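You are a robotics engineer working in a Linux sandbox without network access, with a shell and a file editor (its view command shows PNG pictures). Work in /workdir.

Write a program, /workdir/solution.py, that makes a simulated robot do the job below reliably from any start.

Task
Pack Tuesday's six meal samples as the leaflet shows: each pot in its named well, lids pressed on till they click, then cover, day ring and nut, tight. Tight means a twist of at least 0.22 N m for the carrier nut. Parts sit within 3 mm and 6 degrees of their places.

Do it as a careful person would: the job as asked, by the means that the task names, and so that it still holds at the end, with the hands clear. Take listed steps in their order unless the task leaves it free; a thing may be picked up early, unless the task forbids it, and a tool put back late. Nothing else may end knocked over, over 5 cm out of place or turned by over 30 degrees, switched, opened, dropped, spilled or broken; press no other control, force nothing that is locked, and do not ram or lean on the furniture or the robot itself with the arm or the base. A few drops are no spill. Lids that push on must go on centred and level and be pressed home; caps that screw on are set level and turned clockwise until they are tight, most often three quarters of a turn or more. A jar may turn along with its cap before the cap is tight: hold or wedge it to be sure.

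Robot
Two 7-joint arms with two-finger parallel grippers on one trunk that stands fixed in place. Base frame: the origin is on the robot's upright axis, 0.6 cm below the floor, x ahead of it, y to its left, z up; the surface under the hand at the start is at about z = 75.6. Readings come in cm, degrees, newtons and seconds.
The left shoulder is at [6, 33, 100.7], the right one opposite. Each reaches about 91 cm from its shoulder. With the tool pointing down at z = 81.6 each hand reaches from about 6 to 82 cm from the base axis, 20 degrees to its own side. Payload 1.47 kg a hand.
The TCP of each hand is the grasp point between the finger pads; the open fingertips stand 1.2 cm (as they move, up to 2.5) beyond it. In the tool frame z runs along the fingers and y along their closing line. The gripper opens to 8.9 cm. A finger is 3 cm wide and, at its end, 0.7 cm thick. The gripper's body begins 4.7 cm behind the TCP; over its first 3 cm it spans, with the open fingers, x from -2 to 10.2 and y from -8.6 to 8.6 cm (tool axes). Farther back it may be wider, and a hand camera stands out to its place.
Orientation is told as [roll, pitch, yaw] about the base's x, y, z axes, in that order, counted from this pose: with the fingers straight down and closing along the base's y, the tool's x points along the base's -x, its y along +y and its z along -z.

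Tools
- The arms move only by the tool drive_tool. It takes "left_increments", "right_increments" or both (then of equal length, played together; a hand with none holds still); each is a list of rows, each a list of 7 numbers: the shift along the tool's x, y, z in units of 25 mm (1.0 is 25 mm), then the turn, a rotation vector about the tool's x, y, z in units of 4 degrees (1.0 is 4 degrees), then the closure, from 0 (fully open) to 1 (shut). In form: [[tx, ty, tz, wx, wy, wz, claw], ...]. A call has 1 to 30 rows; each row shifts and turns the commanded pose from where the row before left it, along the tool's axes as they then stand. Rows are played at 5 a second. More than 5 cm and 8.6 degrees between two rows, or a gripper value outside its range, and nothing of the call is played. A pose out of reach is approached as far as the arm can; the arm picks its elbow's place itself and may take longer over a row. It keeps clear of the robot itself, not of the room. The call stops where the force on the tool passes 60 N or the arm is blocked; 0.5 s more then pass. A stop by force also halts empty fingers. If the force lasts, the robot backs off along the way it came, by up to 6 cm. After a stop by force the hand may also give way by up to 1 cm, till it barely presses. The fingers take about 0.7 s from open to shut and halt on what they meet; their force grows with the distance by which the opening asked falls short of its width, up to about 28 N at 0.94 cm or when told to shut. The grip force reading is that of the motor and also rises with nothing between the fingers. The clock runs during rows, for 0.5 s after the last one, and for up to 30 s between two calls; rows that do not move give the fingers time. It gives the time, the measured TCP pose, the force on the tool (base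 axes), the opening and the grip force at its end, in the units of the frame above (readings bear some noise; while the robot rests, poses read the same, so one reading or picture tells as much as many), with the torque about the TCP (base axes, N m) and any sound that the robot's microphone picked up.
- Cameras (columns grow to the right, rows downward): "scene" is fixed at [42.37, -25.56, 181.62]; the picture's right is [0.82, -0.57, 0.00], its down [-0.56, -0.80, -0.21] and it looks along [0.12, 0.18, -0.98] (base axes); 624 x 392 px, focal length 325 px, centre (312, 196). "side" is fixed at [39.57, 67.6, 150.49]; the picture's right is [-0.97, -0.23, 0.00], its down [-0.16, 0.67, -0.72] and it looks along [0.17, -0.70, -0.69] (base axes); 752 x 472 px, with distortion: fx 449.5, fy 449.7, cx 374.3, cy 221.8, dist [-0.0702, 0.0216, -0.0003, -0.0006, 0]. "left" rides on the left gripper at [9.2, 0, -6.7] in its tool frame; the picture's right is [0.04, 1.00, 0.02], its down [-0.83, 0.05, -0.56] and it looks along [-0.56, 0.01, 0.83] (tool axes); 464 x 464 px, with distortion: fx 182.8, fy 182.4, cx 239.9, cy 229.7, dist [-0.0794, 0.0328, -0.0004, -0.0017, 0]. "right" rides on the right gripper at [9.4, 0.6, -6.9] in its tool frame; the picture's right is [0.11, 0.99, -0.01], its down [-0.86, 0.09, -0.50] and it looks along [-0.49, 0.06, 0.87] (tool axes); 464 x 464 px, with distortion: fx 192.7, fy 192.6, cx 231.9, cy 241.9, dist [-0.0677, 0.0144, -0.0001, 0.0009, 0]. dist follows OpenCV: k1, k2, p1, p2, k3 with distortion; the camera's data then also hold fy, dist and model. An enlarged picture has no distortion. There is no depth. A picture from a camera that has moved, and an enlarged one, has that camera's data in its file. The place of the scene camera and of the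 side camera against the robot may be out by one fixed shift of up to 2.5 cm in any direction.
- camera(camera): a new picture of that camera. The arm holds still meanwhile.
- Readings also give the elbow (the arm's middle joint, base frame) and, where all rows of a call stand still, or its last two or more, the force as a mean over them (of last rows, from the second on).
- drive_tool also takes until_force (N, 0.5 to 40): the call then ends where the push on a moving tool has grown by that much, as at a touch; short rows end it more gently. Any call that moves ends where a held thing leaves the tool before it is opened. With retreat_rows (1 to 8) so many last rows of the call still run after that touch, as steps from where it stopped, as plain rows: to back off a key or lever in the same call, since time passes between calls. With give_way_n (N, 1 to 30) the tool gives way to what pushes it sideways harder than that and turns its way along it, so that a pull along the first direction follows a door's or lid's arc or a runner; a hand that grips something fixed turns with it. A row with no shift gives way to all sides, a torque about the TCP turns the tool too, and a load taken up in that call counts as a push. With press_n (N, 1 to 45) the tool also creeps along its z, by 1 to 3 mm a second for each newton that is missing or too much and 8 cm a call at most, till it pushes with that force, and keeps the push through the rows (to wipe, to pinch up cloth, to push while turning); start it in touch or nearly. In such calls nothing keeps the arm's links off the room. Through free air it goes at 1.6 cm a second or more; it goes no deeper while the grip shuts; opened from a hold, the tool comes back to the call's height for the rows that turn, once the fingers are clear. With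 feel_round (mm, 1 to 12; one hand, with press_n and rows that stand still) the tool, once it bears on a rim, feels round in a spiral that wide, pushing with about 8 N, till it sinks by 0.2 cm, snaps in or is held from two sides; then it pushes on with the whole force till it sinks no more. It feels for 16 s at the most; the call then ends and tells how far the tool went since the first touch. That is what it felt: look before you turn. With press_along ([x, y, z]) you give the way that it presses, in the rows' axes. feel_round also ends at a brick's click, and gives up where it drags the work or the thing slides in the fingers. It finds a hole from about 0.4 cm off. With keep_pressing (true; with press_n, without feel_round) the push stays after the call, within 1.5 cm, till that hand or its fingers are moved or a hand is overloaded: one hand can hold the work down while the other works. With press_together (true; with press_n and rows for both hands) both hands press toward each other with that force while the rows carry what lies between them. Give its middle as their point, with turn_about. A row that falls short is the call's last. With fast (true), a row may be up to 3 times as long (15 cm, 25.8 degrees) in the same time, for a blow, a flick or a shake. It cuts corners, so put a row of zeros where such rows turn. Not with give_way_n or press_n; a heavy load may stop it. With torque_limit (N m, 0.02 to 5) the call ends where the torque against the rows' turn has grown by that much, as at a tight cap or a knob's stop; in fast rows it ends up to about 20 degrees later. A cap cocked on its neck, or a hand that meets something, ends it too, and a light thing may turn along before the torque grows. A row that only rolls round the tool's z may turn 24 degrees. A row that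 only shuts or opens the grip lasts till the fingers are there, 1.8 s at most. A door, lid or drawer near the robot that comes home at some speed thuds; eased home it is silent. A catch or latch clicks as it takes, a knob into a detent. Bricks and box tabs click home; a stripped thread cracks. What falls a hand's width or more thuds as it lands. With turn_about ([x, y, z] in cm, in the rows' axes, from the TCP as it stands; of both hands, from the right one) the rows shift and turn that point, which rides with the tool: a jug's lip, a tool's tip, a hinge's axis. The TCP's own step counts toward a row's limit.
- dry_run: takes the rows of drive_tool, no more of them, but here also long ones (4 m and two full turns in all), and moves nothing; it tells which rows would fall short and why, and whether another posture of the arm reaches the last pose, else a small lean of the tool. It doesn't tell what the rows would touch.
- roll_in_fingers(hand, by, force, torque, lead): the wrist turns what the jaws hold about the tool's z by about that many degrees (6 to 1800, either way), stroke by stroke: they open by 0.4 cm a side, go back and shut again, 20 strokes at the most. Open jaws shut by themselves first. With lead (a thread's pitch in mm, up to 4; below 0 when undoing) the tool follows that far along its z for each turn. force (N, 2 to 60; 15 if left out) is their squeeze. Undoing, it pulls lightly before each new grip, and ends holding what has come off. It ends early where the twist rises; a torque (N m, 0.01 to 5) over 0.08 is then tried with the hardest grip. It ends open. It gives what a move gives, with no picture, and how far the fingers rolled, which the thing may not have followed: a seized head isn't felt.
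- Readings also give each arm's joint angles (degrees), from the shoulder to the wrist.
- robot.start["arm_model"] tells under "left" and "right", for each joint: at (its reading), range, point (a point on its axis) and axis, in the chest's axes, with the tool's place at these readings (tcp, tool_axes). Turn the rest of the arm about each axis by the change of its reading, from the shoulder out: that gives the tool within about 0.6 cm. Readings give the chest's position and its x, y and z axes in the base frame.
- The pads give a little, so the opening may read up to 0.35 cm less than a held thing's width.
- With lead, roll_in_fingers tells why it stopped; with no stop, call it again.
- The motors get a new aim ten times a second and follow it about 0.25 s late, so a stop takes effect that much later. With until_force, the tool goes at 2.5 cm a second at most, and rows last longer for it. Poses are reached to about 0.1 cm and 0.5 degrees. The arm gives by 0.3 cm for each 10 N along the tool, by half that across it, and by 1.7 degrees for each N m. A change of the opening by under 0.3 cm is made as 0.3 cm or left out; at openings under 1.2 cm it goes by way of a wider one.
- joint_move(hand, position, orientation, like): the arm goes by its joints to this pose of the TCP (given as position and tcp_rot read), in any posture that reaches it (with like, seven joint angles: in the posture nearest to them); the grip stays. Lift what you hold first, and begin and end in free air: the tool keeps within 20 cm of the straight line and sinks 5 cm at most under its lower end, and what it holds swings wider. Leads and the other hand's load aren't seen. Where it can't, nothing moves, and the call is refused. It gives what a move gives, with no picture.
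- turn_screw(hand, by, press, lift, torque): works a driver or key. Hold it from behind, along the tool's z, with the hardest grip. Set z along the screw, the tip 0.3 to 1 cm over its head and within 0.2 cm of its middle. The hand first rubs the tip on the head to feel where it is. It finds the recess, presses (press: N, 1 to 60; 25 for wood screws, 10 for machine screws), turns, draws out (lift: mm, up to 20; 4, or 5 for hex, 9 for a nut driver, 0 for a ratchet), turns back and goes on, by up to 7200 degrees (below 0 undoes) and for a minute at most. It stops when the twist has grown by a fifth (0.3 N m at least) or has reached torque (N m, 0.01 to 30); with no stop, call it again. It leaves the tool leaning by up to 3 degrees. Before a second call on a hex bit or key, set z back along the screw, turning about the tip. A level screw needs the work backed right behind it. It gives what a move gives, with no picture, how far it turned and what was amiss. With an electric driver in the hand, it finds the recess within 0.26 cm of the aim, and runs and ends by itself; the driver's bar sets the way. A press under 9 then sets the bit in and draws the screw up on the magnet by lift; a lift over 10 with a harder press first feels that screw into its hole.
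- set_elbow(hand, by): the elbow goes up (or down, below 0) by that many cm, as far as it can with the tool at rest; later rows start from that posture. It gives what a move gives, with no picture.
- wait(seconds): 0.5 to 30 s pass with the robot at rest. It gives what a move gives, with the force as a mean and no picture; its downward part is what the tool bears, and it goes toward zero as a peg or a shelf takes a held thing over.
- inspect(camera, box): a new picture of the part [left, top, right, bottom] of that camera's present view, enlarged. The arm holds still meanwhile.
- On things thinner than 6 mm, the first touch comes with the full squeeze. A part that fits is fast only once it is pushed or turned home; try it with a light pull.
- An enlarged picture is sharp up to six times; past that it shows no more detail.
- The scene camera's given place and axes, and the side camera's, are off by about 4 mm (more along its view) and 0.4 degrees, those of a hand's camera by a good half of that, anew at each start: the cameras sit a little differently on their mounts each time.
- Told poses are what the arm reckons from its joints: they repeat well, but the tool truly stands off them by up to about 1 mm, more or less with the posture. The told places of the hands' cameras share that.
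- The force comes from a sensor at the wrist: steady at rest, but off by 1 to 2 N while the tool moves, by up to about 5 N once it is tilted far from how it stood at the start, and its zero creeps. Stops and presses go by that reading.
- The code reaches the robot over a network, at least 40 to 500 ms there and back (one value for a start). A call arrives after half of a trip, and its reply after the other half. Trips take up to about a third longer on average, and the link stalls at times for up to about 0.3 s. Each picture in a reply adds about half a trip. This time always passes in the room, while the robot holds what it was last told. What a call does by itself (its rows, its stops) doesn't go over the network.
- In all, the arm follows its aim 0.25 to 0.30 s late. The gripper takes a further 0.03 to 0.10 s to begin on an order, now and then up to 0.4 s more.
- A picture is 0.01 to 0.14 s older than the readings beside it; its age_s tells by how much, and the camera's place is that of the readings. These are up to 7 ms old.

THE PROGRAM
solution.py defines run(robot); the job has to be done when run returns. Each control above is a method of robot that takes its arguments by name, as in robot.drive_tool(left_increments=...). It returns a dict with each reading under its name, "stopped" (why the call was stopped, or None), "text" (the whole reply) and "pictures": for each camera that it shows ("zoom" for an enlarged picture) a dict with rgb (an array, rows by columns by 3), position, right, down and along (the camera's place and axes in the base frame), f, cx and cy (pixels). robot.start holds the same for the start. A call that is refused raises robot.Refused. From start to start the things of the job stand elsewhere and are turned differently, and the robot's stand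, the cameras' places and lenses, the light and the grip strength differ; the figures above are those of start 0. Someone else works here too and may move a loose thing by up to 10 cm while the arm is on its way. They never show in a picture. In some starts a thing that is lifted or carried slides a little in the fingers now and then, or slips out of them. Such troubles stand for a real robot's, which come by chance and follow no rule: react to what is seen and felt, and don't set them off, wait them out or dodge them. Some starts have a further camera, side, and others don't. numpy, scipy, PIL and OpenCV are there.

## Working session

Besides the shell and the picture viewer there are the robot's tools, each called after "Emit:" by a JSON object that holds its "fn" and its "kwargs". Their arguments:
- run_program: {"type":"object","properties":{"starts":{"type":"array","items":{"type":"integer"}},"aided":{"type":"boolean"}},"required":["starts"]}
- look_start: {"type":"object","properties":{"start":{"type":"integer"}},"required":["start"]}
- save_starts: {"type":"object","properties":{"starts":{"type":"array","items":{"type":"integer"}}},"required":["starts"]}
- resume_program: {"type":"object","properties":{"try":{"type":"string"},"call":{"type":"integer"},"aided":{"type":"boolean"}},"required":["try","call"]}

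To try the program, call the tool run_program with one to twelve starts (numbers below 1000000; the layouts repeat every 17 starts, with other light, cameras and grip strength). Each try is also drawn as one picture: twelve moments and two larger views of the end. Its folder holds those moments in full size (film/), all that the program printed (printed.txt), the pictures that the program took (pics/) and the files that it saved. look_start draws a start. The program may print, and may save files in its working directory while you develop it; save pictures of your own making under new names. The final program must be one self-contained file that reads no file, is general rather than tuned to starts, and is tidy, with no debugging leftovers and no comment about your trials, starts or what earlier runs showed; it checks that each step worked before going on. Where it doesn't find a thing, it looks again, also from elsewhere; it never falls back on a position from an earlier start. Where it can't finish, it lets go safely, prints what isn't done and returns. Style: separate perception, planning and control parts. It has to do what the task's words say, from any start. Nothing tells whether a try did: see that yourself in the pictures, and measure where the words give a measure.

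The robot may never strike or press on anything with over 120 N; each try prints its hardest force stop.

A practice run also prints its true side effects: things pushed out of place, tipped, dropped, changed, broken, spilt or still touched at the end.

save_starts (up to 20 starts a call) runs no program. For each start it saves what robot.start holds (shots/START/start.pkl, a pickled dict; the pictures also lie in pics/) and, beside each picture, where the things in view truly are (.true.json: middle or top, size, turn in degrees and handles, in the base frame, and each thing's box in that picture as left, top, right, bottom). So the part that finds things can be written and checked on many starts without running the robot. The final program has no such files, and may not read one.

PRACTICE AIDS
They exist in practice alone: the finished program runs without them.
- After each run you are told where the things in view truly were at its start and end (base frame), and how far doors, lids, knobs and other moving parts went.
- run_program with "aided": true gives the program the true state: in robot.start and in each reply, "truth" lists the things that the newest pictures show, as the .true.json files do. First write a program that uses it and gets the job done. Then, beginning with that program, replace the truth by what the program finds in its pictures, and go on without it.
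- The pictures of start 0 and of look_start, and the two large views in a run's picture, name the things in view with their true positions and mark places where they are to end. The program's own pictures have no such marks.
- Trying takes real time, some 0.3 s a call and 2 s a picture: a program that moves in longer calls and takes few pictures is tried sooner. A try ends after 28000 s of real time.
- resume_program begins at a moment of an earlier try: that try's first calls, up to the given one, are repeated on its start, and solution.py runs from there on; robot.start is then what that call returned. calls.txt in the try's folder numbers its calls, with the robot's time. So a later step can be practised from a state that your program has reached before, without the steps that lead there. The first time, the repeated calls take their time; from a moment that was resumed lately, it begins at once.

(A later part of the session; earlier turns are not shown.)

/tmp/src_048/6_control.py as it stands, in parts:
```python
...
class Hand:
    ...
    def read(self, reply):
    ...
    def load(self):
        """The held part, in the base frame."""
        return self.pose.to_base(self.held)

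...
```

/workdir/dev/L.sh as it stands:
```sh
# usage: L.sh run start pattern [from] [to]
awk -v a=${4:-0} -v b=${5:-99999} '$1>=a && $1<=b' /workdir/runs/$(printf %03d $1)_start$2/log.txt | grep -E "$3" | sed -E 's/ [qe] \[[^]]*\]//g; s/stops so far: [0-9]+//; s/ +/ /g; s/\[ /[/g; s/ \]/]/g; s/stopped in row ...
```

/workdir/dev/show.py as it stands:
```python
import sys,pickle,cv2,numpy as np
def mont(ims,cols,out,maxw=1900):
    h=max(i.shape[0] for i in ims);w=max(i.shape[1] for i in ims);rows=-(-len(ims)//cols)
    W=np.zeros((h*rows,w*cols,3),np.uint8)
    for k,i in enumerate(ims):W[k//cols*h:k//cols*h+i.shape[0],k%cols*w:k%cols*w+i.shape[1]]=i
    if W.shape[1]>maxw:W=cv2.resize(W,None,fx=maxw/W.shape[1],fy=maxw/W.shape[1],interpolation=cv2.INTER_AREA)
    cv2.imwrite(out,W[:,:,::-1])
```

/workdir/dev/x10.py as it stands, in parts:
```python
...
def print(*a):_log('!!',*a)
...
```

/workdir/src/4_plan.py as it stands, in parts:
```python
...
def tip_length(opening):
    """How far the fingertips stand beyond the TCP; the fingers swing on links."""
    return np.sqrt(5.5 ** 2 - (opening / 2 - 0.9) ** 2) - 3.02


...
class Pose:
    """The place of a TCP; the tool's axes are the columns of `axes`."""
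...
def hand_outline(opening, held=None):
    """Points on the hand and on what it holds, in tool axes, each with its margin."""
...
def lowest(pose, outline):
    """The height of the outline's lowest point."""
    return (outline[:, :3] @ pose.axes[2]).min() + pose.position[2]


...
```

```bash
cd /workdir && W=420 bash dev/L.sh 57 633357 'CAL|SURVEY|!!|pick|nut'; echo; W=420 bash dev/L.sh 57 433345 'CAL|SURVEY|!!|FIT pick|nut' | head -60
```

```text
 24 64 CAL [47.27 8.26 75.06] 18.8 0.995 [0.19 -0.04 0.49 -0.73 -0.71 0.58] sup 0.90
 39 100 CAL [47.53 8.51 75.09] 19.7 0.999 [0.14 -0.1 0.12 0.04 0.01 -0.7] sup 0.91
 58 133 SURVEY k 0.997 [47.48 8.53 75.09] [31.18 7.24 73.87] 4.5 2 17 of 17 [('cover', 55.4, 31.3), ('carrots pot', 46.3, -9.2), ('mash pot', 43.0, 23.4), ('soup pot', 50.7, -26.7), ('peas pot', 45.3, 42.0), ('berries pot', 49.6, -16.5), ('stew pot', 44.4, 34.4), ('lid', 41.2, -26.9), ('lid', 40.8, -19.6), ('lid', 34.4, 30.6), ('lid', 35.0, 39.7), ('lid', 36.7, -10.8), ('lid', 34.1, 22.6), ('Monday ring', 56.4, -8.4)
 59 142 l travel<pick [45.19 41.99 84.53] F [-0.2 -0.2 0.] Tz 0.0 w 6.09
 60 142 FIT pick peas pot [-0.08 0.15 -0.05] lean 0.0 sup 0.82 150 [45.2 42.15 74.36]
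 61 143 l feel<pick [45.23 42.22 83.] F [-0.2 0.1 0.2] Tz -0.01 w 6.09
 62 147 l feel<pick [45.17 42.12 79.54] F [-0.2 0.1 0.1] Tz -0.01 w 6.09
 64 149 l shift<pick [45.2 42.11 84.38] F [0.1 0.1 -1.2] Tz -0.01 w 5.19
 72 168 l travel<pick [44.41 34.41 84.64] F [-0.1 0. 0.2] Tz -0.01 w 6.12
 73 168 FIT pick stew pot [-0.03 0.03 -0.04] lean 0.0 sup 0.90 153 [44.35 34.45 74.36]
 74 169 l feel<pick [44.33 34.41 82.83] F [-0.2 0.1 0.2] Tz -0.02 w 6.12
 75 173 l feel<pick [44.35 34.5 79.61] F [-0.1 -0.2 0.2] Tz -0.01 w 6.12
 77 175 l shift<pick [44.3 34.49 84.52] F [0.1 0.1 -1.2] Tz -0.01 w 5.19
 87 194 r travel<pick [50.75 -26.63 84.44] F [0.1 -0.4 -0.2] Tz 0.0 w 6.09
 88 194 FIT pick soup pot [-0.06 -0.12 0.01] lean 0.0 sup 0.87 150 [50.68 -26.8 74.39]
 89 196 r feel<pick [50.73 -26.82 83.] F [0.1 -0.3 -0.2] Tz 0.0 w 6.09
 90 199 r feel<pick [50.65 -26.8 79.53] F [0.4 -0.5 -0.3] Tz 0.01 w 6.09
 92 202 r shift<pick [50.61 -26.85 84.45] F [0.4 -0.3 -1.] Tz -0.01 w 5.16
100 220 r travel<pick [49.62 -16.44 84.51] F [0.5 -0.2 0.1] Tz 0.0 w 6.09
101 220 FIT pick berries pot [-0.15 0.05 0.01] lean 0.0 sup 0.91 151 [49.48 -16.45 74.39]
102 222 r feel<pick [49.49 -16.49 82.98] F [0. -0.7 0.2] Tz 0.0 w 6.09
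103 225 r feel<pick [49.49 -16.39 79.58] F [0.6 -0.3 0.] Tz 0.0 w 6.09
105 228 r shift<pick [49.45 -16.4 84.4] F [0.6 -0.6 -1.3] Tz -0.01 w 5.13
114 249 l travel<pick [46.24 -9.22 84.47] F [-0.1 -0.1 0.2] Tz -0.02 w 6.12
115 249 FIT pick carrots pot [-0.36 -0.13 -0.06] lean 0.0 sup 0.83 150 [45.92 -9.33 74.36]
116 251 l feel<pick [45.89 -9.32 82.92] F [-0.3 0.1 0.4] Tz -0.02 w 6.12
117 254 l feel<pick [45.91 -9.33 79.55] F [-0.3 0.1 0.4] Tz -0.02 w 6.12
119 256 l shift<pick [45.9 -9.31 84.49] F [-0.2 0. -1.3] Tz -0.02 w 5.19
127 270 l travel<pick [43.03 23.53 84.49] F [-0.2 0. 0.1] Tz -0.02 w 6.12
128 270 FIT pick mash pot [-0.02 0.01 -0.02] lean 0.0 sup 0.84 150 [42.95 23.42 74.41]
129 271 l feel<pick [42.86 23.35 82.93] F [-0.2 -0.1 0.1] Tz -0.03 w 6.12
130 275 l feel<pick [43.03 23.38 79.66] F [-0.4 0. 0.1] Tz -0.02 w 6.12
132 277 l shift<pick [42.97 23.33 84.52] F [-0.4 0.1 -1.2] Tz -0.02 w 5.19
140 298 l travel<pick [40.8 -19.52 80.02] F [-0.4 -0.1 0.1] Tz -0.01 w 6.81
141 298 FIT pick lid [-0.47 -0.29 0.01] lean 0.0 sup 0.74 82 [40.35 -19.85 74.37]
142 299 l feel<pick [40.35 -19.92 78.64] F [-0.1 0.2 0.1] Tz -0.01 w 6.81
143 301 l feel<pick [40.32 -19.77 76.72] F [-0.2 0.2 0.1] Tz -0.02 w 6.81
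145 304 l shift<pick [40.42 -19.78 80.01] F [-0.3 0.2 0.] Tz -0.02 w 6.0
163 341 l travel<pick [35.1 39.82 80.23] F [-0.2 0.2 0.1] Tz -0.03 w 6.81
164 341 FIT pick lid [-0.07 0.05 -0.01] lean 0.0 sup 0.14 84 [34.93 39.73 74.4]
164 341 !! Setback: the lid isn't where it was.
185 378 SURVEY k 0.997 [47.26 8.15 75.09] [31.11 6.88 73.87] 4.5 2 10 of 10 [('cover', 55.4, 31.4), ('lid', 41.2, -26.8), ('lid', 41.5, 38.4), ('lid', 34.4, 30.7), ('lid', 34.2, 22.6), ('lid', 36.6, -10.8), ('Tuesday ring', 56.0, -16.6), ('Wednesday ring', 58.6, -24.6), ('Monday ring', 56.3, -8.4), ('nut', 64.8, -10.2)]
187 396 l travel<pick [41.49 38.53 80.04] F [-0.2 0.2 0.1] Tz -0.03 w 6.81
188 396 FIT pick lid [-0.1 -0.18 0.03] lean 0.0 sup 0.72 82 [41.39 38.27 74.43]
189 398 l feel<pick [41.35 38.23 78.59] F [-0.3 0.1 0.2] Tz -0.02 w 6.81
190 400 l feel<pick [41.4 38.26 76.9] F [-0.3 0.1 0.2] Tz -0.03 w 6.81
192 402 l shift<pick [41.45 38.25 80.22] F [-0.5 0.2 -0.1] Tz -0.04 w 5.88
212 446 r travel<pick [41.18 -26.73 79.96] F [0.3 0.3 0.1] Tz 0.01 w 6.75
213 446 FIT pick lid [-0.1 0.01 -0.04] lean 0.0 sup 0.95 81 [41.12 -26.82 74.32]
214 448 r feel<pick [41.11 -26.83 78.5] F [0.5 0.1 -0.2] Tz 0.0 w 6.75
215 450 r feel<pick [41.11 -26.86 76.74] F [-0.2 0.2 0.1] Tz 0.0 w 6.75
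217 452 r shift<pick [41.14 -26.84 79.99] F [0.2 0.3 -0.2] Tz -0.01 w 5.91
238 497 l travel<pick [34.51 30.68 80.31] F [-0.3 0.1 0.4] Tz -0.04 w 6.81
239 497 FIT pick lid [-0.13 0.17 -0.03] lean 0.0 sup 0.89 83 [34.29 30.82 74.36]
240 498 l feel<pick [34.32 30.82 78.79] F [-0.2 0.4 -0.2] Tz -0.05 w 6.81
241 501 l feel<pick [34.32 30.81 77.03] F [-0.3 0.2 0.3] Tz -0.04 w 6.81
243 503 l shift<pick [34.28 30.85 80.3] F [-0.4 -0.1 0.1] Tz -0.04 w 5.97
263 543 r travel<pick [36.57 -10.69 80.55] F [-0.1 0.3 0.5] Tz 0.0 w 6.81
264 543 FIT pick lid [-0.02 0.1 -0.01] lean 0.0 sup 0.87 79 [36.63 -10.66 74.34]
265 544 r feel<pick [36.58 -10.67 79.09] F [0.2 0.4 0.5] Tz -0.01 w 6.81
266 546 r feel<pick [36.56 -10.66 77.41] F [0.1 -0.1 0.4] Tz -0.02 w 6.81
268 548 r shift<pick [36.6 -10.62 80.69] F [0. 0.2 0.7] Tz -0.01 w 6.0
288 587 l travel<pick [34.13 22.56 80.58] F [-0.5 0.1 0.] Tz -0.02 w 6.81
289 587 FIT pick lid [-0.01 0.04 0.01] lean 0.0 sup 0.77 80 [34.2 22.64 74.38]
290 588 l feel<pick [34.15 22.61 79.17] F [-0.6 0.2 0.] Tz -0.02 w 6.81
291 590 l feel<pick [34.26 22.59 77.44] F [-0.5 0. 0.1] Tz -0.02 w 6.81
293 593 l shift<pick [34.18 22.57 80.72] F [-0.4 0.1 -0.2] Tz -0.01 w 6.0
310 622 l travel<pick [55.55 31.36 80.59] F [-0.4 -0.1 0.] Tz -0.03 w 4.11
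311 622 FIT pick cover [0.04 -0.08 -0.07] lean 0.0 sup 0.75 136 [55.44 31.3 74.36]
312 623 l feel<pick [55.46 31.32 79.22] F [-0.5 -0.1 0.2] Tz -0.03 w 4.11
313 625 l feel<pick [55.42 31.29 77.46] F [-0.4 -0.1 0.1] Tz -0.02 w 4.11
315 627 l shift<pick [55.41 31.32 80.7] F [-0.7 0.2 -2.] Tz -0.03 w 3.36
324 650 r travel<pick [56.02 -16.54 79.79] F [0.5 0.4 0.5] Tz -0.01 w 6.0
325 650 FIT pick Tuesday ring [0.01 -0.08 -0.05] lean 0.0 sup 0.98 132 [56. -16.63 74.35]
326 651 r feel<pick [55.92 -16.61 78.39] F [0.2 0.1 0.5] Tz 0.01 w 6.0
327 653 r feel<pick [56.08 -16.65 76.81] F [0.3 0.3 0.9] Tz 0.0 w 6.0
329 655 r shift<pick [55.99 -16.68 79.85] F [0.2 0.1 0.4] Tz 0.0 w 5.25
337 668 STEP nut
337 668 PLAN nut left cost 1.8 tilt 28 spins 49 67 [64.84 -10.21 74.4] [47.47 8.46 85.36] True
339 680 l travel<pick [64.57 -10.37 81.06] F [-0.5 -0.2 0.3] Tz -0.02 w 3.99
340 680 FIT pick nut [-0.09 0.05 0.] lean 0.0 sup 0.41 117 [64.76 -10.15 74.4]
340 680 !! Setback: the nut isn't where it was.
340 680 STEP nut
361 716 SURVEY k 0.997 [47.25 8.22 75.09] [31.25 6.96 73.87] 4.5 2 3 of 3 [('Wednesday ring', 58.6, -24.6), ('Monday ring', 56.3, -8.4), ('nut', 64.8, -10.2)]
361 716 PLAN nut left cost 1.8 tilt 28 spins 49 67 [64.83 -10.22 74.39] [47.25 8.22 85.36] True
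363 730 l travel<pick [64.22 -10.41 81.05] F [-0.5 0.1 0.] Tz -0.03 w 4.17
364 730 FIT pick nut [-0.08 -0.11 -0.47] lean 0.5 sup 0.91 117 [64.75 -10.33 73.92]
365 731 l feel<pick [64.31 -10.47 79.28] F [-0.4 0.1 0.3] Tz -0.03 w 4.17
366 734 l feel<pick [64.36 -10.38 77.21] F [-0.3 0. 0.3] Tz -0.03 w 4.17
368 736 l shift<pick [64.36 -10.33 80.69] F [-0.1 0.1 0.1] Tz -0.03 w 3.36
370 741 FIT held nut [-0.03 0.02 0.01] turn 0.1 sup 0.88 117
375 747 FIT find_seated nut [0.15 -0.01 0.11 -0. 0. 0.] sup 0.87 117 [47.44 8.44 85.31]
375 747 FIT find_seated nut [0.15 -0.01 0.46 -0. 0. 0.] sup 0.87 117 [47.44 8.44 85.31]
375 747 FIT find_seated nut [-0.02 0.1 -0.24 -0. -0. -0.] sup 0.41 110 [47.26 8.54 84.26]
375 747 FIT check_seat nut [0.14 -0.01 0.11 -0.05 0.55 0.] sup 0.87 117 [47.42 8.44 85.31]
377 758 r travel<tighten_nut [47.07 8.53 91.74] F [-0.1 0.6 0.9] Tz 0.0 w 4.68
378 758 ASM track_carrier<sight_nut [0.19 0.07 0.06 1.12] sup 0.83 257 [47.48 8.52 75.09] 19.8
378 758 FIT find_seated nut [0.09 -0. 0.22 0. 0. -0.] sup 0.89 116 [47.57 8.51 85.58]
378 758 FIT find_seated nut [0.09 -0.01 0.57 0. 0. -0.] sup 0.89 116 [47.57 8.51 85.57]
378 758 FIT find_seated nut [0.06 0. -0.64 -0. 0. 0.] sup 0.32 116 [47.54 8.52 84.02]
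379 761 l travel<tighten_nut [42.79 22.65 83.34] F [-0.8 0.1 0.3] Tz 0.04 w 0.0
380 761 ASM track_carrier<sight_nut [-0.01 -0.02 0.06 0.04] sup 0.88 255 [47.47 8.5 75.09] 19.8
380 761 FIT find_seated nut [0.01 -0.01 -0.02 0. 0. 0.] sup 0.90 116 [47.57 8.49 85.55]
380 761 FIT find_seated nut [0.01 -0.01 0.33 0. 0. 0.] sup 0.90 116 [47.57 8.49 85.55]
380 761 FIT find_seated nut [0.01 -0.01 0.67 0. 0. 0.] sup 0.90 116 [47.57 8.48 85.55]
385 769 ASM track_carrier<sight_nut [0.02 -0. 0.05 -0.06] sup 0.86 256 [47.48 8.5 75.09] 19.7
385 769 FIT find_seated nut [-0.01 0.01 0. 0. 0. 0.] sup 0.87 117 [47.58 8.49 85.55]
385 769 FIT find_seated nut [-0.01 0.01 0.35 0. 0. 0.] sup 0.87 117 [47.58 8.49 85.55]
385 769 FIT find_seated nut [-0.01 0. 0.7 0. 0. 0.] sup 0.87 117 [47.58 8.49 85.54]
386 772 r travel<tighten_nut [47.5 8.45 91.49] F [0.3 0.1 0.8] Tz 0.01 w 4.68
387 774 r feel<tighten_nut [47.63 8.48 90.33] F [0.4 0.1 0.6] Tz 0.01 w 4.68
388 776 r feel<tighten_nut [47.56 8.54 88.54] F [0.2 0.2 0.6] Tz 0.0 w 4.68
448 961 r shift<tighten_nut [47.54 8.35 91.35] F [0.2 0.5 0.4] Tz -0.01 w 4.71
449 964 r travel<tighten_nut [47.33 8.58 91.9] F [0.2 0.2 1.1] Tz 0.0 w 4.71
454 974 ASM track_carrier<sight_nut [0.02 -0.01 0.03 -0.05] sup 0.85 244 [47.5 8.49 75.09] 19.7
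454 974 FIT find_seated nut [-0.02 0.01 -0.84 0. 0. 0.] sup 0.90 116 [47.57 8.49 84.71]
454 974 FIT find_seated nut [-0.02 0.01 -0.49 0. 0. 0.] sup 0.89 116 [47.57 8.49 84.71]
454 974 FIT find_seated nut [-0.02 0. -0.15 0. 0. 0.] sup 0.90 116 [47.57 8.49 84.71]
455 980 !! All is packed, every lid clicked and the nut took 0.45 N m.

 24 62 CAL [66.05 10. 76.1] 13.9 0.879 [-0.01 0.2 -0.01 0.13 -0.21 0.25] sup 0.90
 39 104 CAL [65.89 9.99 76.09] 13.9 0.880 [-0.05 0.4 0.05 0.37 -0.22 0.12] sup 0.88
 58 140 SURVEY k 0.879 [65.86 9.95 76.09] [45.02 9.41 75.02] 1.5 2 17 of 17 [('cover', 70.4, 32.5), ('soup pot', 62.8, -17.3), ('mash pot', 56.4, 27.7), ('carrots pot', 64.9, -25.1), ('peas pot', 61.4, 39.6), ('stew pot', 57.4, 34.2), ('berries pot', 59.4, -10.4), ('lid', 56.5, -25.5), ('lid', 55.4, -18.8), ('lid', 49.8, 27.1), ('lid', 51.2, -12.0), ('lid', 50.0, 42.3), ('lid', 50.4, 35.2), ('Tuesday ring', 69.6, -15
 60 150 FIT pick peas pot [0.03 0.12 -0.01] lean 0.0 sup 0.89 148 [61.45 39.72 75.45]
 73 178 FIT pick stew pot [0.05 -0.02 -0.03] lean 0.0 sup 0.92 153 [57.48 34.2 75.4]
 86 206 FIT pick soup pot [0.23 -0.01 0.02] lean 0.0 sup 0.92 156 [63.05 -17.35 75.48]
 99 233 FIT pick berries pot [0.17 0.02 -0.03] lean 0.0 sup 0.91 153 [59.56 -10.37 75.48]
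113 263 FIT pick carrots pot [0.05 0.02 -0.01] lean 0.0 sup 0.92 153 [64.91 -25.11 75.46]
127 295 FIT pick mash pot [0.03 0.09 -0.01] lean 0.0 sup 0.89 153 [56.4 27.78 75.43]
142 333 FIT pick lid [0.05 0.02 -0.01] lean 0.0 sup 0.96 73 [55.44 -18.83 75.45]
168 394 FIT pick lid [0.11 0.04 -0.02] lean 0.0 sup 0.90 84 [51.28 -11.93 75.43]
192 443 FIT pick lid [-0.08 0.07 -0.05] lean 0.0 sup 0.90 80 [49.67 27.15 75.4]
215 491 FIT pick lid [-0. 0.03 -0.01] lean 0.0 sup 0.96 78 [56.52 -25.46 75.44]
241 552 FIT pick lid [-0.07 0.1 -0.05] lean 0.0 sup 0.94 84 [50.28 35.26 75.41]
264 592 FIT pick lid [-0.09 0.14 -0.05] lean 0.0 sup 0.93 84 [49.86 42.39 75.41]
288 634 FIT pick cover [0.02 0.11 -0.05] lean 0.0 sup 0.96 136 [70.37 32.58 75.42]
303 670 FIT pick Tuesday ring [0.08 0.05 0.02] lean 0.0 sup 0.94 134 [69.66 -15.16 75.41]
317 698 FIT pick Tuesday ring [0.11 0.03 -0.05] lean 0.0 sup 0.88 134 [54.23 -0.83 74.97]
328 716 STEP nut
328 716 PLAN nut right cost 1.2 tilt 10 spins 24 69 [74.61 -10.1 75.34] [56.25 -0.8 75.02] False
331 728 FIT pick nut [0.1 0.04 0.01] lean 0.0 sup 0.96 117 [74.71 -10.06 75.35]
334 733 !! Setback: the fingers read 1.5 cm, not the width of the nut.
334 733 STEP nut
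355 774 SURVEY k 0.879 [65.77 9.91 76.09] [44.93 9.37 75.02] 1.5 2 3 of 3 [('Wednesday ring', 71.3, -22.2), ('Monday ring', 67.9, -8.2), ('nut', 74.9, -10.6)]
355 774 PLAN nut right cost 1.4 tilt 10 spins 24 75 [74.87 -10.59 75.35] [56.16 -0.84 75.02] False
358 788 FIT pick nut [0.06 0.05 0.] lean 0.0 sup 0.96 117 [74.93 -10.54 75.35]
361 794 !! Setback: the fingers read 1.6 cm, not the width of the nut.
361 794 STEP nut
382 835 SURVEY k 0.879 [65.73 9.93 76.09] [45.04 9.38 75.02] 1.5 2 3 of 3 [('Wednesday ring', 71.3, -22.2), ('Monday ring', 67.9, -8.2), ('nut', 74.9, -11.3)]
382 835 PLAN nut right cost 1.3 tilt 20 spins 125 168 [74.91 -11.26 75.38] [65.73 9.93 85.15] True
386 850 FIT pick nut [-0.07 0.05 0.01] lean 0.0 sup 0.92 114 [74.84 -11.22 75.39]
392 861 FIT held nut [0.04 0.01 -0.05] turn 0.9 sup 0.86 108
398 869 FIT find_seated nut [0.16 -0.01 0.18 0. 0. -0.] sup 0.89 114 [65.77 10.09 85.32]
398 869 FIT find_seated nut [0.15 -0.01 0.52 0. 0. -0.] sup 0.89 114 [65.77 10.09 85.31]
398 869 FIT find_seated nut [0.15 -0.01 0.87 0. 0. -0.] sup 0.89 114 [65.77 10.09 85.31]
398 869 FIT check_seat nut [0.15 0.01 0.21 0.47 1.19 -0.01] sup 0.90 114 [65.75 10.11 85.36]
402 887 l travel<tighten_nut [59.42 17.65 93.1] F [0.3 0.8 0.5] Tz -0.01 w 4.28
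403 889 l travel<tighten_nut [65.54 10.03 91.52] F [0.1 0.5 0.4] Tz 0.0 w 4.28
404 889 ASM track_carrier<sight_nut [0.24 -0.07 0.05 -0.11] sup 0.61 287 [65.85 10.03 76.09] 14.2
404 889 FIT find_seated nut [0.07 -0.06 -0. 0. -0. 0.] sup 0.94 116 [65.93 9.97 85.15]
404 889 FIT find_seated nut [0.07 -0.06 0.34 0. -0. 0.] sup 0.94 116 [65.92 9.97 85.14]
404 889 FIT find_seated nut [0.07 -0.06 0.69 0. -0. 0.] sup 0.94 116 [65.92 9.97 85.14]
405 897 r travel<tighten_nut [55.93 -19.6 90.44] F [0. 0.2 -0.2] Tz -0.01 w 0.0
406 901 r travel<tighten_nut [68.99 -2.42 84.65] F [0.2 -0.2 -0.2] Tz 0.01 w 0.0
407 901 ASM track_carrier<sight_nut [0. 0.01 0.05 -0.01] sup 0.65 281 [65.85 10.04 76.09] 14.2
407 901 FIT find_seated nut [0. -0.02 -0.03 0. 0. 0.] sup 0.80 116 [65.93 9.96 85.11]
407 901 FIT find_seated nut [-0. -0.02 0.31 0. 0. 0.] sup 0.80 116 [65.92 9.95 85.11]
407 901 FIT find_seated nut [-0. -0.02 0.66 0. 0. 0.] sup 0.80 116 [65.92 9.95 85.1]
413 912 ASM track_carrier<sight_nut [-0.02 -0.03 0.03 0.02] sup 0.64 274 [65.83 10. 76.09] 14.2
413 912 FIT find_seated nut [-0. 0.01 0.01 0. -0. -0.] sup 0.80 116 [65.9 9.93 85.12]
413 912 FIT find_seated nut [-0. 0.01 0.35 0. -0. -0.] sup 0.80 116 [65.9 9.93 85.11]
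413 912 FIT find_seated nut [-0.01 0. 0.7 0. -0. -0.] sup 0.80 116 [65.89 9.92 85.1]
414 916 l travel<tighten_nut [65.9 9.95 91.04] F [0.4 0.7 0.2] Tz 0.01 w 4.28
415 917 l feel<tighten_nut [65.84 9.88 89.82] F [0.4 0.6 0.1] Tz 0.0 w 4.28
416 920 l feel<tighten_nut [65.95 10.01 88.05] F [0. 0.4 0.3] Tz 0.01 w 4.28
472 1084 l shift<tighten_nut [65.93 10. 91.05] F [0.1 0.6 0.1] Tz 0.01 w 4.32
473 1087 l travel<tighten_nut [65.7 10.15 91.5] F [0.2 0.8 0.2] Tz 0.01 w 4.32
478 1103 ASM track_carrier<sight_nut [-0.01 0.02 0.03 0.13] sup 0.65 290 [65.82 10.02 76.09] 14.3
478 1103 FIT find_seated nut [0.02 0.04 -0.55 0. -0. -0.] sup 0.89 116 [65.91 9.98 84.55]
478 1103 FIT find_seated nut [0.02 0.04 -0.2 0. -0. -0.] sup 0.89 116 [65.91 9.98 84.55]
```

```bash
cd /workdir && W=200 bash dev/L.sh 57 633357 '.' 1 40; W=250 bash dev/L.sh 57 433345 '.' 8 24;  W=250 bash dev/L.sh 57 433345 '.' 328 337; python - <<'E'
exec(open('/workdir/dev/lib.py').read())
for d in ('057_start633357','057_start433345'):
    f=sorted(glob.glob(f'runs/{d}/*_truth.pkl'))[0]
    for t in pickle.load(open(f,'rb')):
        if t['name'] in('sample carrier','carrier nut'):print(t)
P=Pose(np.zeros(3),np.diag([-1.,1,-1]))
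print(lowest(P,hand_outline(0.0)),-tip_length(0.0))
E
```

```text
 1 0 r run<run [37.94 -9.63 109.2] F [0. 0. 0.] Tz 0.0 w 8.88
 2 0 STEP peas pot
 3 3 l take_rest_posture<calibrate [33.01 49.98 99.99] F [0.1 -0.1 0.1] Tz -0.01 w 8.88
 4 5 r take_rest_posture<calibrate [32.93 -50.04 100.01] F [0.2 -0.3 -0.3] Tz 0.01 w 8.88
 5 10 l travel<view [46.06 9.07 106.44] F [0. 0.3 0.6] Tz -0.01 w 8.88
 7 13 l travel<view [42.85 11.64 95.12] F [0. 0. 0.2] Tz 0.0 w 8.88
 9 18 l travel<view [41.37 7.58 96.13] F [0.1 -0.1 0.3] Tz 0.0 w 8.88
 11 20 l set_fingers<touch_plate [41.36 7.57 96.14] F [0.1 -0.1 0.3] Tz 0.0 w 0.0
 12 23 l travel<dip [45.78 0.55 89.69] F [0.3 -0.3 0.6] Tz -0.01 w 0.0
 13 29 l feel<dip [45.68 0.56 83.72] F [0. -0.1 0.5] Tz 0.01 w 0.0
 14 34 l feel<dip [45.66 0.55 79.47] F [0.1 0. 0.2] Tz 0.01 w 0.0
 15 39 l feel<touch [45.67 0.53 77.47] F [0.1 0.1 0.5] Tz 0.0 w 0.0 TOUCH 23
 16 43 l shift<touch_plate [45.61 0.6 90.72] F [0.4 0.1 -0.1] Tz 0.0 w 0.0
 17 45 l travel<dip [48.21 8.97 90.46] F [-0.2 0.5 0.7] Tz -0.01 w 8.88
 18 51 l feel<dip [48.18 8.98 85.5] F [0.2 0.2 0.4] Tz 0.0 w 8.88
 20 52 l shift<view_wells [48.18 9.01 90.48] F [0.2 0.2 0.1] Tz 0.0 w 8.88
 21 55 l travel<dip [44.66 13.08 90.47] F [0.6 -0.2 0.6] Tz -0.01 w 8.88
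 22 62 l feel<dip [44.59 13.09 84.39] F [0. 0.1 0.3] Tz 0.0 w 8.88
 24 64 l shift<view_wells [44.54 13.08 90.45] F [0.1 0.1 0.3] Tz 0.0 w 8.88
 24 64 CAL [47.27 8.26 75.06] 18.8 0.995 [0.19 -0.04 0.49 -0.73 -0.71 0.58] sup 0.90
 25 69 l travel<rest [32.8 50. 99.86] F [0.1 0.1 0.3] Tz 0.0 w 8.88
 26 74 r travel<view [46.09 9.37 105.14] F [0.5 -0.2 0.4] Tz 0.0 w 8.88
 28 77 r travel<view [45.3 4.33 94.16] F [0.6 -0.7 0.4] Tz 0.03 w 8.88
 30 81 r travel<view [40.97 6.89 94.45] F [0.2 -0.2 0.5] Tz 0.04 w 8.88
 32 83 r travel<dip [47.68 8.36 90.38] F [-0.4 -0.3 0.1] Tz 0.0 w 8.88
 33 88 r feel<dip [47.78 8.32 85.96] F [0.4 -0.3 -0.1] Tz 0.0 w 8.88
 35 90 r shift<view_wells [47.78 8.33 90.47] F [0.3 -0.1 -0.3] Tz 0.0 w 8.88
 36 93 r travel<dip [46.23 4.31 90.33] F [0.3 -0.2 -0.1] Tz 0.0 w 8.88
 37 99 r feel<dip [46.26 4.31 84.97] F [0.6 0. 0.3] Tz 0.0 w 8.88
 39 100 r shift<view_wells [46.25 4.3 90.49] F [0.3 0. -0.1] Tz 0.0 w 8.88
 39 100 CAL [47.53 8.51 75.09] 19.7 0.999 [0.14 -0.1 0.12 0.04 0.01 -0.7] sup 0.91
 40 103 r travel<view [45.73 9.5 107.13] F [0.2 0. -0.2] Tz -0.01 w 8.88
 9 19 l travel<view [59.28 8.83 96.08] F [0. -0.2 0.3] Tz 0.03 w 8.88
 11 21 l set_fingers<touch_plate [59.33 8.84 96.06] F [-0.1 -0.1 -0.1] Tz 0.01 w 0.0
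 12 25 l travel<dip [67.7 16.09 90.02] F [0. -0.2 0.] Tz -0.01 w 0.0
 13 32 l feel<dip [67.7 16.2 83.98] F [0.1 0. -0.1] Tz 0.0 w 0.0
 14 35 l feel<dip [67.7 16.25 81.23] F [-0.3 0. -0.1] Tz 0.0 w 0.0
 15 42 l feel<touch [67.79 16.16 78.51] F [0.1 -0.3 0.] Tz 0.0 w 0.0 TOUCH 30
 16 45 l shift<touch_plate [67.74 16.2 90.07] F [-0.3 -0.3 -0.4] Tz 0.0 w 0.0
 17 49 l travel<dip [59.83 11.94 90.04] F [0.4 -0.2 -0.1] Tz 0.0 w 8.88
 18 50 l feel<dip [59.75 11.94 89.95] F [0. 0. 0.3] Tz 0.0 w 8.88
 20 51 l shift<view_wells [59.75 11.95 90.08] F [0. 0.1 0.1] Tz 0.0 w 8.88
 21 54 l travel<dip [64.57 14.08 90.01] F [-0.3 -0.3 -0.4] Tz 0.0 w 8.88
 22 60 l feel<dip [64.67 14.03 84.91] F [0. 0. 0.] Tz 0.01 w 8.88
 24 62 l shift<view_wells [64.7 14.07 90.06] F [-0.1 0. -0.3] Tz -0.01 w 8.88
 24 62 CAL [66.05 10. 76.1] 13.9 0.879 [-0.01 0.2 -0.01 0.13 -0.21 0.25] sup 0.90
328 716 ASM track_carrier<check_seat [0.01 -0.01 0.07 -0.] sup 0.67 298 [65.95 10. 76.09] 13.6
328 716 FIT find_seated Tuesday ring [0.05 -0.03 -0.07 -0. 0. 0.] sup 0.86 127 [65.99 9.97 83.45]
328 716 FIT check_seat Tuesday ring [0.05 -0.03 -0.08 -0.32 -0.14 -0.] sup 0.86 127 [66. 9.96 83.44]
328 716 STEP nut
328 716 PLAN nut right cost 1.2 tilt 10 spins 24 69 [74.61 -10.1 75.34] [56.25 -0.8 75.02] False
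329 723 l travel<rest [32.9 49.99 99.79] F [0.2 0.5 -0.7] Tz -0.01 w 5.52
330 728 r travel<pick [74.71 -10.22 82.1] F [-0.1 0. -0.2] Tz -0.02 w 3.68
331 728 FIT pick nut [0.1 0.04 0.01] lean 0.0 sup 0.96 117 [74.71 -10.06 75.35]
332 730 r feel<pick [74.56 -10.1 80.87] F [0. 0.1 -0.1] Tz -0.03 w 3.68
333 732 r feel<pick [74.8 -10.03 79.06] F [0. -0.1 -0.3] Tz -0.01 w 3.68
334 733 r set_fingers<grip [74.89 -10.01 79.53] F [-0.3 -0.4 4.6] Tz -0.02 w 1.48
334 733 !! Setback: the fingers read 1.5 cm, not the width of the nut.
334 733 STEP nut
335 735 r shift<back_off [74.79 -10.07 80.19] F [0.1 0. -0.2] Tz -0.02 w 1.48
336 737 r feel<back_off [74.05 -10.01 84.12] F [0.1 0.1 -0.6] Tz -0.03 w 1.48
337 740 r travel<view [58.3 8.65 106.73] F [0.4 -0.2 -0.3] Tz -0.01 w 8.88
{'name': 'sample carrier', 'centre': [47.5, 8.4, 80.3], 'size': [22.3, 22.3, 12.6], 'yaw': -101.0, 'tilt': 0, 'foot_top_z': [74.0, 86.6]}
{'name': 'carrier nut', 'centre': [64.9, -10.5, 75.5], 'size': [3.4, 3.4, 1.9], 'yaw': 134.0, 'tilt': 0, 'foot_top_z': [74.6, 76.5]}
{'name': 'sample carrier', 'centre': [66.0, 10.1, 80.4], 'size': [19.7, 19.7, 11.1], 'yaw': -106.0, 'tilt': 0, 'foot_top_z': [74.9, 86.0]}
{'name': 'carrier nut', 'centre': [74.8, -10.0, 76.2], 'size': [3.0, 3.0, 1.7], 'yaw': 177.0, 'tilt': 0, 'foot_top_z': [75.3, 77.0]}
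-2.4058639865002145 -2.4058639865002145
```

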